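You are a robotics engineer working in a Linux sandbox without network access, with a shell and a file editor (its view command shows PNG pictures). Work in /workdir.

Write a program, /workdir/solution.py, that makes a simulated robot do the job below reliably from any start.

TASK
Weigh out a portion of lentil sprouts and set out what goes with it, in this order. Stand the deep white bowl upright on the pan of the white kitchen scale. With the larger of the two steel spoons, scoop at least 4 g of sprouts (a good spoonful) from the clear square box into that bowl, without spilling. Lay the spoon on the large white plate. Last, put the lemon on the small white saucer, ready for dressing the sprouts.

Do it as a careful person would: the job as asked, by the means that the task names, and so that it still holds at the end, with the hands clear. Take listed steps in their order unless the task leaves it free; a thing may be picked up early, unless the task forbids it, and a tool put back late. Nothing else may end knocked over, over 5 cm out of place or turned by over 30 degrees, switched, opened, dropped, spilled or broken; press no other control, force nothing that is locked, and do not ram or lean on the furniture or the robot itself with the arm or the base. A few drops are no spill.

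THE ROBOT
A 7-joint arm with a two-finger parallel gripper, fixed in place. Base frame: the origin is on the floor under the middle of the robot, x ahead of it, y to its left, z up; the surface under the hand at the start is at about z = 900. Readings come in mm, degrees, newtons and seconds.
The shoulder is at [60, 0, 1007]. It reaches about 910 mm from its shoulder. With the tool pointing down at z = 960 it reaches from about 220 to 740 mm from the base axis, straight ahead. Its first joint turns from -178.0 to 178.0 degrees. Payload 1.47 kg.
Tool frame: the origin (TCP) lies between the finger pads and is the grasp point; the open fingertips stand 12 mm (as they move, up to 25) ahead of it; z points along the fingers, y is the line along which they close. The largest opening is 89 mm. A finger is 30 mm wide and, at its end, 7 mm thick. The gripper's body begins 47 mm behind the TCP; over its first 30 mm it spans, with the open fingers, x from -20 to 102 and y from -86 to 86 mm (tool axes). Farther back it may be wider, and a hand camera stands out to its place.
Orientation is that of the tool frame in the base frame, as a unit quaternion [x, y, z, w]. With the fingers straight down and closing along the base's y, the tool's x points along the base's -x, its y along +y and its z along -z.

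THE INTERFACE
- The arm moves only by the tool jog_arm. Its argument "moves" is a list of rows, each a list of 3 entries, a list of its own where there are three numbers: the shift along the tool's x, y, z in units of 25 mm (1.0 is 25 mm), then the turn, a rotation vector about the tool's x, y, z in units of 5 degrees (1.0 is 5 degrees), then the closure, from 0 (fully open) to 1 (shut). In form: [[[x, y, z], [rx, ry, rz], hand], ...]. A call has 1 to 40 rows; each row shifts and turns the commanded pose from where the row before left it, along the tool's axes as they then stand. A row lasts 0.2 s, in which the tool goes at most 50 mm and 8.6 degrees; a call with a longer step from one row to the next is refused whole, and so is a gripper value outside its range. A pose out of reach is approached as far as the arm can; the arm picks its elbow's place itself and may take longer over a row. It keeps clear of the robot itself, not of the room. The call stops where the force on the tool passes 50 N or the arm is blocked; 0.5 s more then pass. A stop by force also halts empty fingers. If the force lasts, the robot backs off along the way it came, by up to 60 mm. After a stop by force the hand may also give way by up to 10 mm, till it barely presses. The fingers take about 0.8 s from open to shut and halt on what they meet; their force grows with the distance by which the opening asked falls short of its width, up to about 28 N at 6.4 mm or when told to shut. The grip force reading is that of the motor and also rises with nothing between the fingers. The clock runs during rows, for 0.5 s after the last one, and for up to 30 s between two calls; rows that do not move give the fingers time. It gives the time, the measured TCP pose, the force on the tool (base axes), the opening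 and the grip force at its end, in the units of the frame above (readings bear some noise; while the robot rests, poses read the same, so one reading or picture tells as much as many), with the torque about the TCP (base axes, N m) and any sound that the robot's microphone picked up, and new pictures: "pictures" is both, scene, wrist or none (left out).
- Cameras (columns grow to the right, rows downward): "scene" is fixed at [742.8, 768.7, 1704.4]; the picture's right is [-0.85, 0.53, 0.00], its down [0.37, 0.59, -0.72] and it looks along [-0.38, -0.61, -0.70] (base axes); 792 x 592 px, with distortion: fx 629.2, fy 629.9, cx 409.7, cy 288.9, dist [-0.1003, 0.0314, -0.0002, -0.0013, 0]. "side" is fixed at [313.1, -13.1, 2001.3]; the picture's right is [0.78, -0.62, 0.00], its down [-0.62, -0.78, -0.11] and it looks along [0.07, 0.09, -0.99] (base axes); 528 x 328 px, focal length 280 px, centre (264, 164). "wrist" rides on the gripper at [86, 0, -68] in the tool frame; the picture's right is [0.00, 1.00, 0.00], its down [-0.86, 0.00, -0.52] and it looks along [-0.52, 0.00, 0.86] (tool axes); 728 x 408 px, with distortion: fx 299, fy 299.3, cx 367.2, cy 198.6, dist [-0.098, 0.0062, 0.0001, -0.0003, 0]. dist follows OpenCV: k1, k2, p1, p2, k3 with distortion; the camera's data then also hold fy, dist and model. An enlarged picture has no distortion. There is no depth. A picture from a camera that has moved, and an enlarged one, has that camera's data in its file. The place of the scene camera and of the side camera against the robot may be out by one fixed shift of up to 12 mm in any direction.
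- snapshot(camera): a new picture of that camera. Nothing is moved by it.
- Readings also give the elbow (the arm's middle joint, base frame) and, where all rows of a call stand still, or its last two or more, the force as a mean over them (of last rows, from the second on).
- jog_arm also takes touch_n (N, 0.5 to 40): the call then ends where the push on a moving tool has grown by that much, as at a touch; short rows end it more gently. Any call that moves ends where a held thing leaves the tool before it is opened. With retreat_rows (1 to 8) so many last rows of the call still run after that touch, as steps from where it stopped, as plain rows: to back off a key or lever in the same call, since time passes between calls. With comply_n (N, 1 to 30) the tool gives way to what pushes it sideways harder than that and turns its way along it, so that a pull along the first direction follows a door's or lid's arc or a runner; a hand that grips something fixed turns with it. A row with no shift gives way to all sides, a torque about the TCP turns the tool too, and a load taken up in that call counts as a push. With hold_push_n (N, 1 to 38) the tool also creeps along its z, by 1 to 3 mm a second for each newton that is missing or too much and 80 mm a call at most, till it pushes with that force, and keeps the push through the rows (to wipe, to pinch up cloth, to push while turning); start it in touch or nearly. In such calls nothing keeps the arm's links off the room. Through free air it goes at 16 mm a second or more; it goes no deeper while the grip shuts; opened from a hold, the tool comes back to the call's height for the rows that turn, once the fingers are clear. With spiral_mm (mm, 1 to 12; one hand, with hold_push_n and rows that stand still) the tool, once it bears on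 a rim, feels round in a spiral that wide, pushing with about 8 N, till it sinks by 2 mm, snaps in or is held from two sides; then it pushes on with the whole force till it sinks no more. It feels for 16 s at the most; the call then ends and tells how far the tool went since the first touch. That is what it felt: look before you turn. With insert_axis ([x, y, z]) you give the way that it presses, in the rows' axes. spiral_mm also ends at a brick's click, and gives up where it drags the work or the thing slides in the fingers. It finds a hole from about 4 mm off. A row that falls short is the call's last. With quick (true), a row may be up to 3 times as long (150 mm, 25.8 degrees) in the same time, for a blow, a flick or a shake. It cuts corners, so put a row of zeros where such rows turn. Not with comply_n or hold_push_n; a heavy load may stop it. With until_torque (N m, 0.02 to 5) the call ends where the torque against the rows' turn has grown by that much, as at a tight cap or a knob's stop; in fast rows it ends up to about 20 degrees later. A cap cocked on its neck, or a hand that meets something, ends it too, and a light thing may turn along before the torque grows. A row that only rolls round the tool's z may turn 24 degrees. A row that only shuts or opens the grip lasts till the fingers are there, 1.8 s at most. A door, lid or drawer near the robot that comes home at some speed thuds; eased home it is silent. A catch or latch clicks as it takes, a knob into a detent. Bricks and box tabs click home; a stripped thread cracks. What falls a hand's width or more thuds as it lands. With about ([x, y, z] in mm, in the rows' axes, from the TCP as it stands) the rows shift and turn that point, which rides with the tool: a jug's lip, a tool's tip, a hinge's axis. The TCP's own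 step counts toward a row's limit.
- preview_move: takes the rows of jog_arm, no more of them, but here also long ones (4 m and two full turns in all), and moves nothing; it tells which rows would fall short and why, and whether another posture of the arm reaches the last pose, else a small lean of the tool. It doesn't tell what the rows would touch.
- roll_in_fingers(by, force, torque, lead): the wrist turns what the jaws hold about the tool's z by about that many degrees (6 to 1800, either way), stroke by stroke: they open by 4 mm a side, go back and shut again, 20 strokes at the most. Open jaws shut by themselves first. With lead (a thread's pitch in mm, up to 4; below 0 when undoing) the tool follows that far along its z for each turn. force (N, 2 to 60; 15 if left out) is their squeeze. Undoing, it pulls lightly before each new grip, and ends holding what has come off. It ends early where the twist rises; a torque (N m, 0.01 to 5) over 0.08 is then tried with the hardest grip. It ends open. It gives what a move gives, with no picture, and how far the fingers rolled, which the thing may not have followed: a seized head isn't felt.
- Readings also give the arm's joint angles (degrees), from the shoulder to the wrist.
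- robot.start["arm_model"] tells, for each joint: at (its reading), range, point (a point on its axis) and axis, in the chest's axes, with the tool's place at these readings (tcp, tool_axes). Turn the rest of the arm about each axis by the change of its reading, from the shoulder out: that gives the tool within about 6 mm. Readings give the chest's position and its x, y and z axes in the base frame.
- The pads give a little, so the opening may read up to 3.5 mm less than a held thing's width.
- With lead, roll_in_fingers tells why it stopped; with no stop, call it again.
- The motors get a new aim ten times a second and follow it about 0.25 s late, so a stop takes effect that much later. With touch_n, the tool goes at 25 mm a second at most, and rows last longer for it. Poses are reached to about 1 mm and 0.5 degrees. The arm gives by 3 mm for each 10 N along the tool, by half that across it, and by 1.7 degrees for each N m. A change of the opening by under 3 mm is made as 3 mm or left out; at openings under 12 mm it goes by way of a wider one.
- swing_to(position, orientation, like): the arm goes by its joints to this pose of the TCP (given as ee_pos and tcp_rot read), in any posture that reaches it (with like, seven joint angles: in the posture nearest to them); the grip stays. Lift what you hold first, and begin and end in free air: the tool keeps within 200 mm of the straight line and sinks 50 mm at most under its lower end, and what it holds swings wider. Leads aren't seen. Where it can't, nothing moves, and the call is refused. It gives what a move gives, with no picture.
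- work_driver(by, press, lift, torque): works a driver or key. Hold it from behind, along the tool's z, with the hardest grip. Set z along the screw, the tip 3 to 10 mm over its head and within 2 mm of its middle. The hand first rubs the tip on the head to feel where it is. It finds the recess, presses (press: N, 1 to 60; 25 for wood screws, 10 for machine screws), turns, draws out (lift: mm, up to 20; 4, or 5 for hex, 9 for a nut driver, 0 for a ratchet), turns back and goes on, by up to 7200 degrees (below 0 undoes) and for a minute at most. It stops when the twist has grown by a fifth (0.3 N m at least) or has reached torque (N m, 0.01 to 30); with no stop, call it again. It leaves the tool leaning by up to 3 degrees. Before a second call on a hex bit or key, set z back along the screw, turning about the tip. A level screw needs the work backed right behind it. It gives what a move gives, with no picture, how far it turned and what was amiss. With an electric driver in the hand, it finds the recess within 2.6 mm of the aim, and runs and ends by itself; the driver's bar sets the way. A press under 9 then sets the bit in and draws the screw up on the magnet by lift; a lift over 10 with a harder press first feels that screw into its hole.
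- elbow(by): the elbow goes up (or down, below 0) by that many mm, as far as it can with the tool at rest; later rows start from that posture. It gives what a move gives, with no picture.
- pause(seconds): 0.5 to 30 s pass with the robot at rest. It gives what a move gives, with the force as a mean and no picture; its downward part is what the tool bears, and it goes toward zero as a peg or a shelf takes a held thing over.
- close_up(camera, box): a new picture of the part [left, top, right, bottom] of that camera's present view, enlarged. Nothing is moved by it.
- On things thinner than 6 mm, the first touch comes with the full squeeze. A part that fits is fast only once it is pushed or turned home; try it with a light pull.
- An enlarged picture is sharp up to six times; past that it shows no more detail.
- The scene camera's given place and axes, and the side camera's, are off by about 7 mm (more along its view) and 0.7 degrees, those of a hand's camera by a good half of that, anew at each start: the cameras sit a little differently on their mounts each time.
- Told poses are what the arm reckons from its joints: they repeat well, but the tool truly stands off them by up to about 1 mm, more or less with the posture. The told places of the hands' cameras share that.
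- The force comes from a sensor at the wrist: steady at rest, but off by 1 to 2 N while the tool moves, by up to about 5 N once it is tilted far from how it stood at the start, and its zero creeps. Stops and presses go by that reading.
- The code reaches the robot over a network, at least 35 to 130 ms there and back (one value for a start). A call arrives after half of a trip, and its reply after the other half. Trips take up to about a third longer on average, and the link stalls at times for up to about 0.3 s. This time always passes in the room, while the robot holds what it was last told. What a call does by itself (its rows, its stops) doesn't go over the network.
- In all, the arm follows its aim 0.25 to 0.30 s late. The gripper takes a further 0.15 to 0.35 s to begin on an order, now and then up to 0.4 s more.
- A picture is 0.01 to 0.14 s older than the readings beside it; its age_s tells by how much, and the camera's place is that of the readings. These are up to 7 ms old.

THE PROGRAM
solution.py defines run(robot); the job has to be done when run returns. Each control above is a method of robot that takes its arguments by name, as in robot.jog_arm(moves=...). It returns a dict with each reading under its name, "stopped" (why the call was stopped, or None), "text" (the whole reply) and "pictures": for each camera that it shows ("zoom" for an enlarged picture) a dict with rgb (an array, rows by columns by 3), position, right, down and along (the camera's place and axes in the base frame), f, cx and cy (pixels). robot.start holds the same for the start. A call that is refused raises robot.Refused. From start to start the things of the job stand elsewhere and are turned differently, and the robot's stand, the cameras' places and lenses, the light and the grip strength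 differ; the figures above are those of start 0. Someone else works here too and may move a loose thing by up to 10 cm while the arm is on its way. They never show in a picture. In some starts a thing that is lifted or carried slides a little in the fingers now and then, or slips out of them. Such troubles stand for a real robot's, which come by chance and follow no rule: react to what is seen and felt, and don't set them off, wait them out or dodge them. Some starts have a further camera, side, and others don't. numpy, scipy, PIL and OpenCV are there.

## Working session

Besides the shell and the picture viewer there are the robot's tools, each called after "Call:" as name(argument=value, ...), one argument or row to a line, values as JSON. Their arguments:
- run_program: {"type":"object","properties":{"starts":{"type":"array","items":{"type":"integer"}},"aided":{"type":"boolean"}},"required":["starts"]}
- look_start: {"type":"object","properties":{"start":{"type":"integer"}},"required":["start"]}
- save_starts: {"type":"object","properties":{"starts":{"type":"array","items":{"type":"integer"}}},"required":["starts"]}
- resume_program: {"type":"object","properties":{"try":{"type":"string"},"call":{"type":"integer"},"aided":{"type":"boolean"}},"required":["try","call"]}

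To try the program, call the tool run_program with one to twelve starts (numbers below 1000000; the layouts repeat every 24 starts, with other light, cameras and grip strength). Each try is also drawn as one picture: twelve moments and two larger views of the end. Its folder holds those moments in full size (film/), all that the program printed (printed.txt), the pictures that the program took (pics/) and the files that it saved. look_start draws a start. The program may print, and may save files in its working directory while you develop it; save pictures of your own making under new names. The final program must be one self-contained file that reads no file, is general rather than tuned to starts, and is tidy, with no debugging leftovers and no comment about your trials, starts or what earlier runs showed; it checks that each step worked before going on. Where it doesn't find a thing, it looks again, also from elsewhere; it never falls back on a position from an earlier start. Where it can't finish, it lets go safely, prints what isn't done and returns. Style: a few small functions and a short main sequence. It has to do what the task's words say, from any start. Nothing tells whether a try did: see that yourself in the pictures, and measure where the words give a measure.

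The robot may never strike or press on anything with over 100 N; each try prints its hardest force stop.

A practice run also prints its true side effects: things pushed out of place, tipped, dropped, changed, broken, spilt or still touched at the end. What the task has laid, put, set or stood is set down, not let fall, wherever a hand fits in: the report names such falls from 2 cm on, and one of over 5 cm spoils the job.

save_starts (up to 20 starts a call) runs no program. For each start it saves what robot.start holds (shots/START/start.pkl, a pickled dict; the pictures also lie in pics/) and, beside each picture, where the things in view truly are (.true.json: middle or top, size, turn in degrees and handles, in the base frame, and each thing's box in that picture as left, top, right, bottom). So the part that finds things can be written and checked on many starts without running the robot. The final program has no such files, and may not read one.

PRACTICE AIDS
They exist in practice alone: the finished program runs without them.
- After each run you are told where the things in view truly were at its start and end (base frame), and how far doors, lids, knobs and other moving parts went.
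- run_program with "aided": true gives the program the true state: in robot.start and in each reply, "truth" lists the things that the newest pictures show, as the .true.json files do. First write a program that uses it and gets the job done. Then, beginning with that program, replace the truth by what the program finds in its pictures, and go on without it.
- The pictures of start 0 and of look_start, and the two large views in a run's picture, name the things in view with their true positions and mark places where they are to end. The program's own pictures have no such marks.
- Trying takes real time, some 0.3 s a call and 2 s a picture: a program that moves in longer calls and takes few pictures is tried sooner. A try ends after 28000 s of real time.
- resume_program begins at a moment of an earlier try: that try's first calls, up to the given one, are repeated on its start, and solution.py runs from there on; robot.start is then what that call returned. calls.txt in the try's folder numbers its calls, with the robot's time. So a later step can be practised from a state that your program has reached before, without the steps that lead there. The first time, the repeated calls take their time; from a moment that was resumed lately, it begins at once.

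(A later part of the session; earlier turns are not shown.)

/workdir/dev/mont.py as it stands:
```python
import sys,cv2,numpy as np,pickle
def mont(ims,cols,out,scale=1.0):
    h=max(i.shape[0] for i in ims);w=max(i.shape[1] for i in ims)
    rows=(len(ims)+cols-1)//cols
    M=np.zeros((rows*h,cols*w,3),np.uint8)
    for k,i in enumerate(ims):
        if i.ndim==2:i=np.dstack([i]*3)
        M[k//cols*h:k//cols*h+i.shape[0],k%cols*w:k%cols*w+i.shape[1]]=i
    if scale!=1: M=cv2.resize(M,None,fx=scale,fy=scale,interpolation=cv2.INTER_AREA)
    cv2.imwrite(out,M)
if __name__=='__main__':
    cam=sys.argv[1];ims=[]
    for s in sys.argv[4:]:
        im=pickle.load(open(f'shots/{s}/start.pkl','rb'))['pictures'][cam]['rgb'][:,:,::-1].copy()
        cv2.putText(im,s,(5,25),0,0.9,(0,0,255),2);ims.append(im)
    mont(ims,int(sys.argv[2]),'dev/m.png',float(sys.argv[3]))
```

View /workdir/dev/ends_041.png

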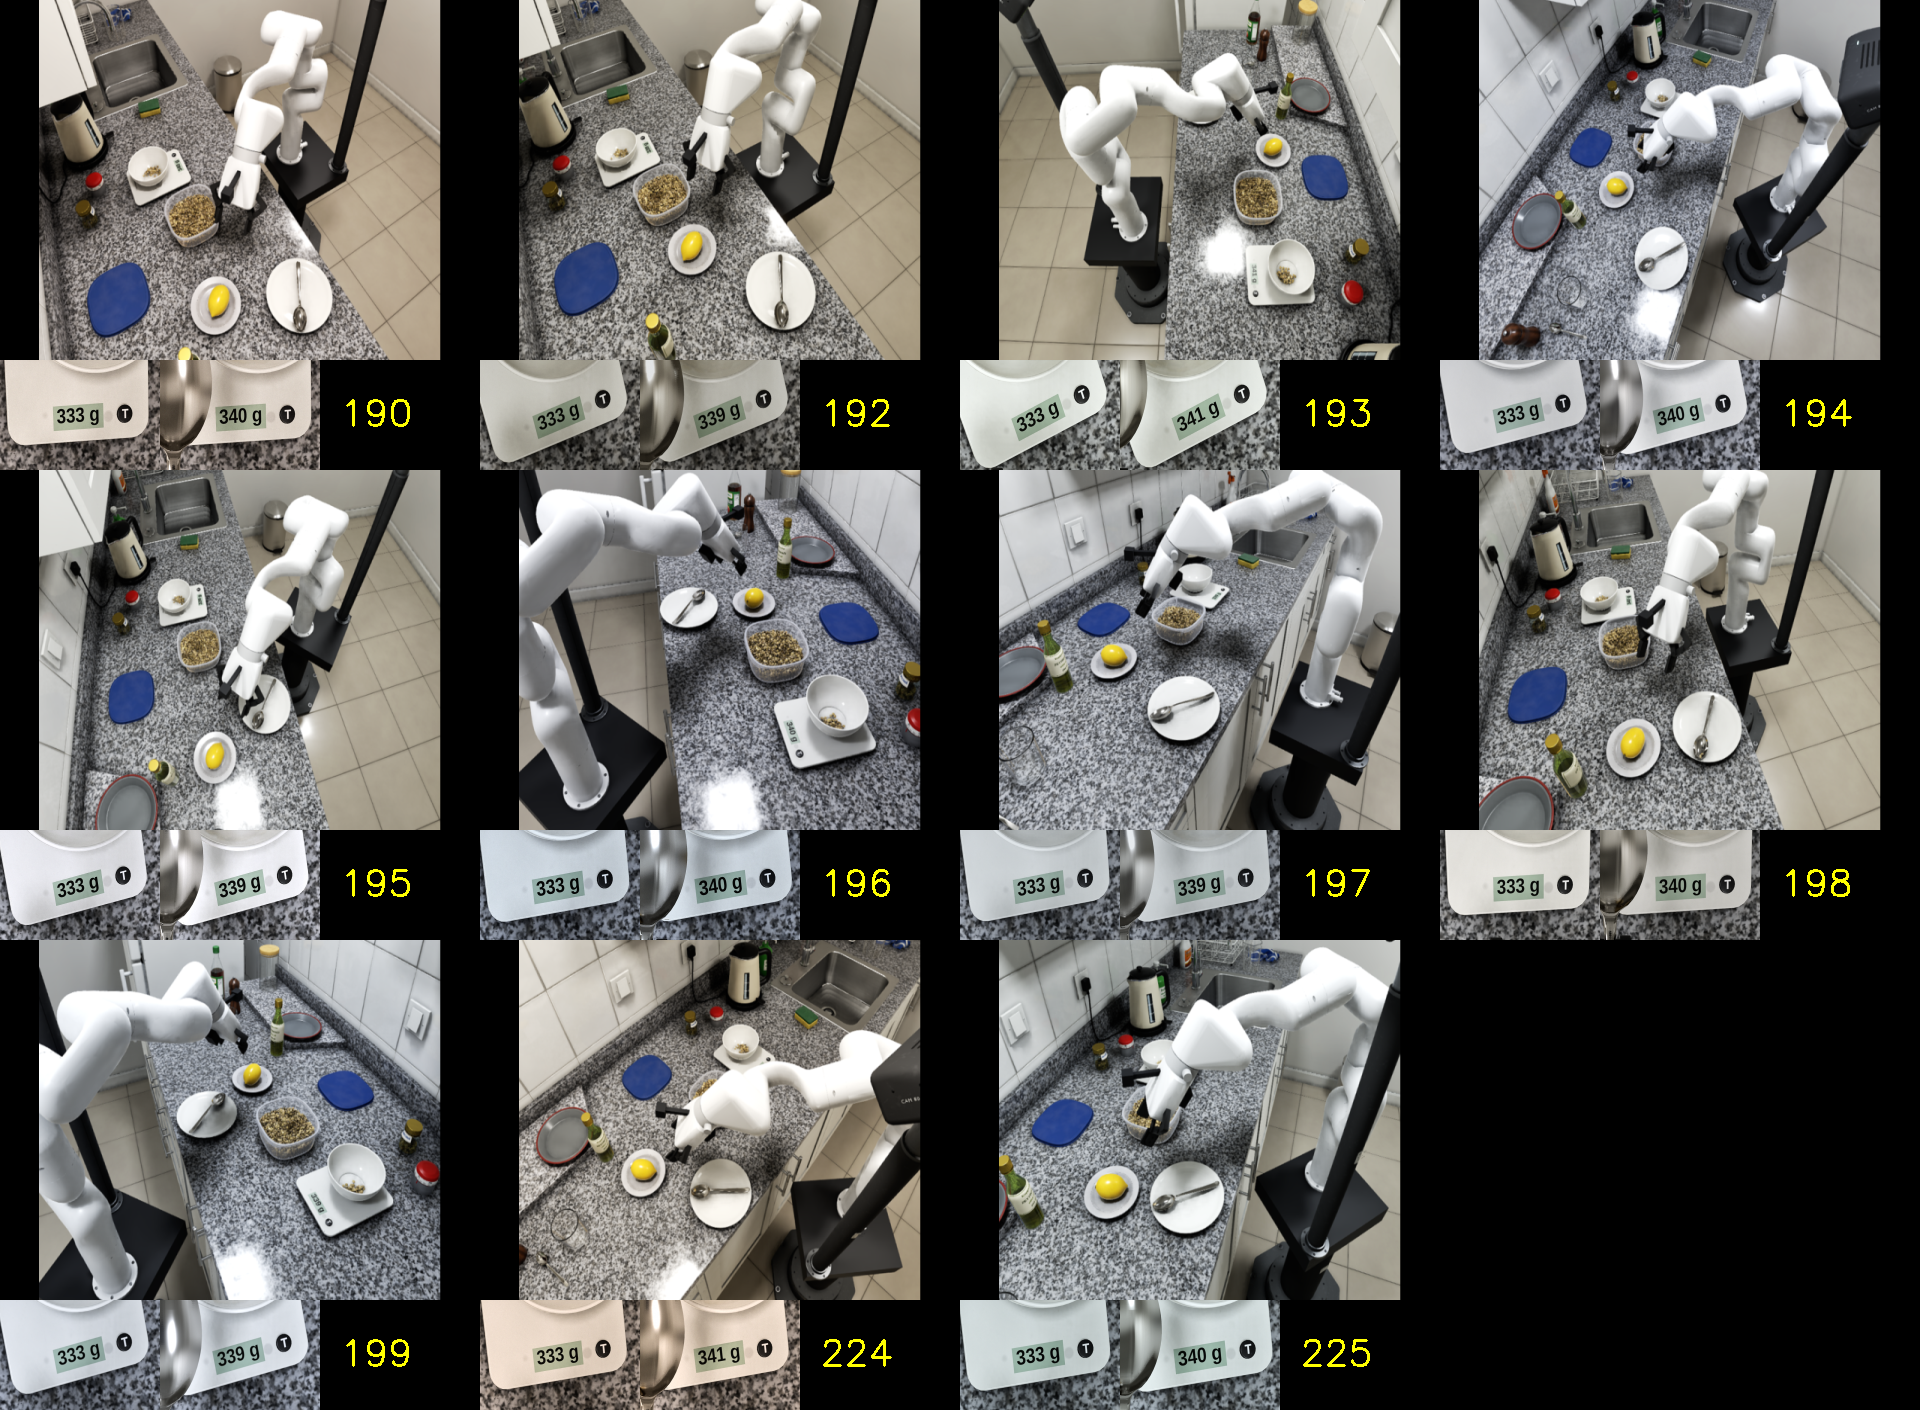

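```bash
cd /workdir && cat dev/ends.py; ls -d */ ; ls tries 2>/dev/null | tail -15
```

```text
import sys,glob,cv2,numpy as np
sys.path.insert(0,'dev')
from mont import mont
ims=[]
for d in sorted(glob.glob('runs/%s_start*'%sys.argv[1])):
    im=cv2.imread(sorted(glob.glob(d+'/film/*.png'))[-1]); im=cv2.resize(im,(480,360),interpolation=cv2.INTER_AREA)
    zs=sorted(glob.glob(d+'/pics/*zoom.png'))
    strip=np.zeros((110,480,3),np.uint8)
    for k,z in enumerate([zs[0],zs[-1]]): strip[:,k*160:k*160+160]=cv2.resize(cv2.imread(z),(160,110),interpolation=cv2.INTER_AREA)
    cv2.putText(strip,d.split('start')[1],(340,65),0,1.2,(0,255,255),2)
    ims.append(np.vstack([im,strip]))
mont(ims,4,'dev/ends_%s.png'%sys.argv[1])
__pycache__/
dev/
pics/
runs/
shots/
src/
start0/
```

```bash
cd /workdir && ls runs/041_start193 runs/041_start193/film; for s in 193 195 197 224; do echo "== $s"; cat runs/041_start$s/printed.txt; done; ls runs/041_start193/pics | grep png | tail -20
```

```text
runs/041_start193:
calls.txt
film
film.png
pics
printed.txt
solution.py

runs/041_start193/film:
00_0s.png
01_11s.png
02_23s.png
03_52s.png
04_63s.png
05_82s.png
06_92s.png
07_112s.png
08_127s.png
09_156s.png
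10_174s.png
11_202s.png
== 193
8 g of sprouts in the bowl
Done.
== 195
Setback: the bowl slid in the fingers
6 g of sprouts in the bowl
Done.
== 197
Setback: lost sight of the spoon
6 g of sprouts in the bowl
Done.
== 224
Setback: the spoon slipped out of the fingers
Setback: the spoon slipped out of the fingers
8 g of sprouts in the bowl
Done.
068_wrist.png
077_wrist.png
080_wrist.png
081_zoom.png
088_wrist.png
093_wrist.png
102_wrist.png
106_wrist.png
113_wrist.png
117_wrist.png
123_wrist.png
124_zoom.png
128_wrist.png
132_wrist.png
140_wrist.png
146_wrist.png
151_wrist.png
158_wrist.png
162_wrist.png
170_wrist.png
```

View /workdir/runs/041_start193/film.png

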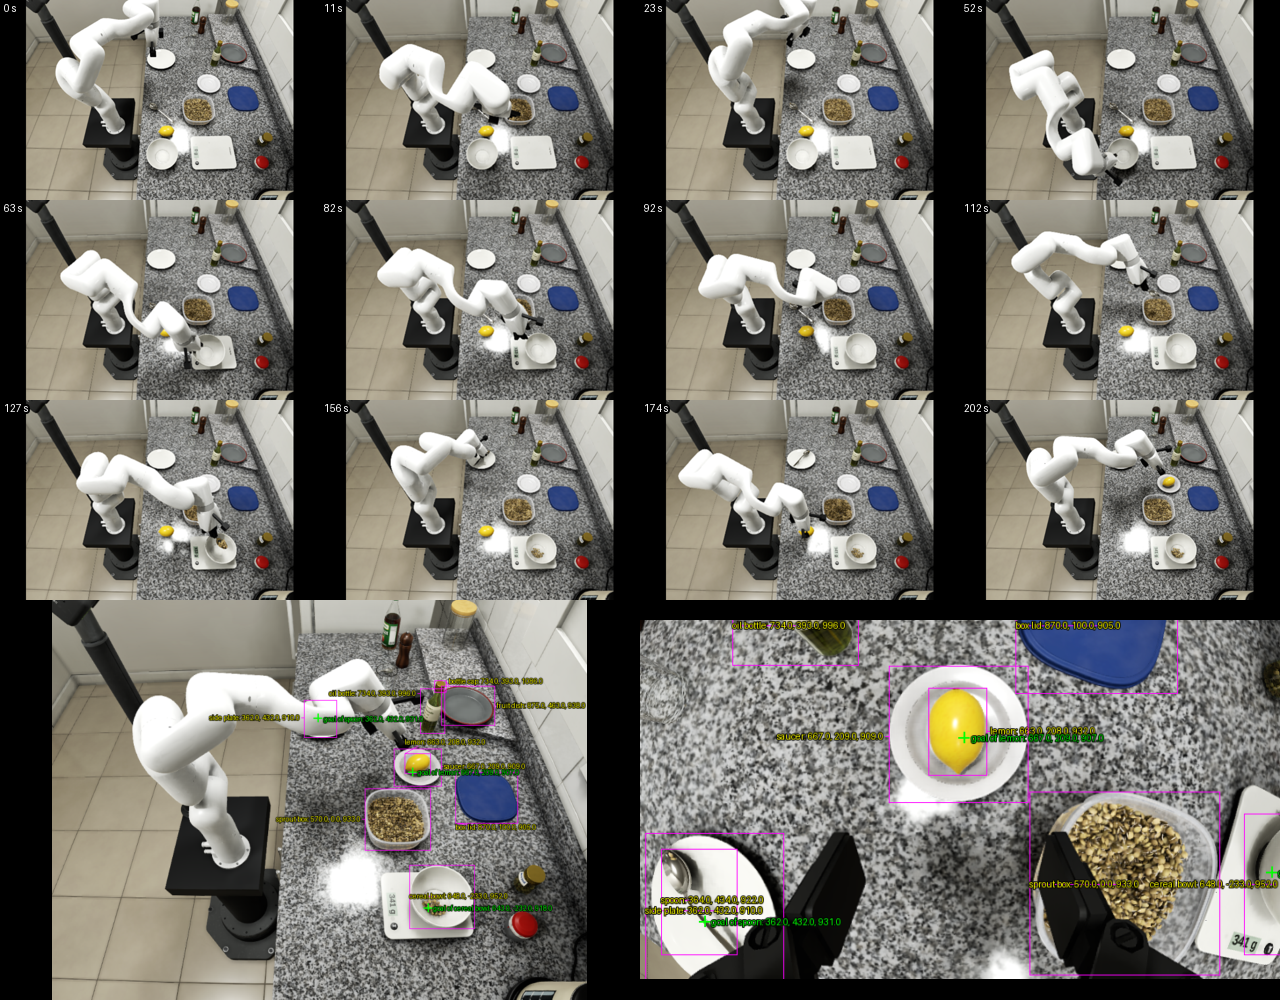

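```bash
cd /workdir && cmp solution.py runs/041_start193/solution.py && echo "same program as run 041"
```

```text
same program as run 041
```

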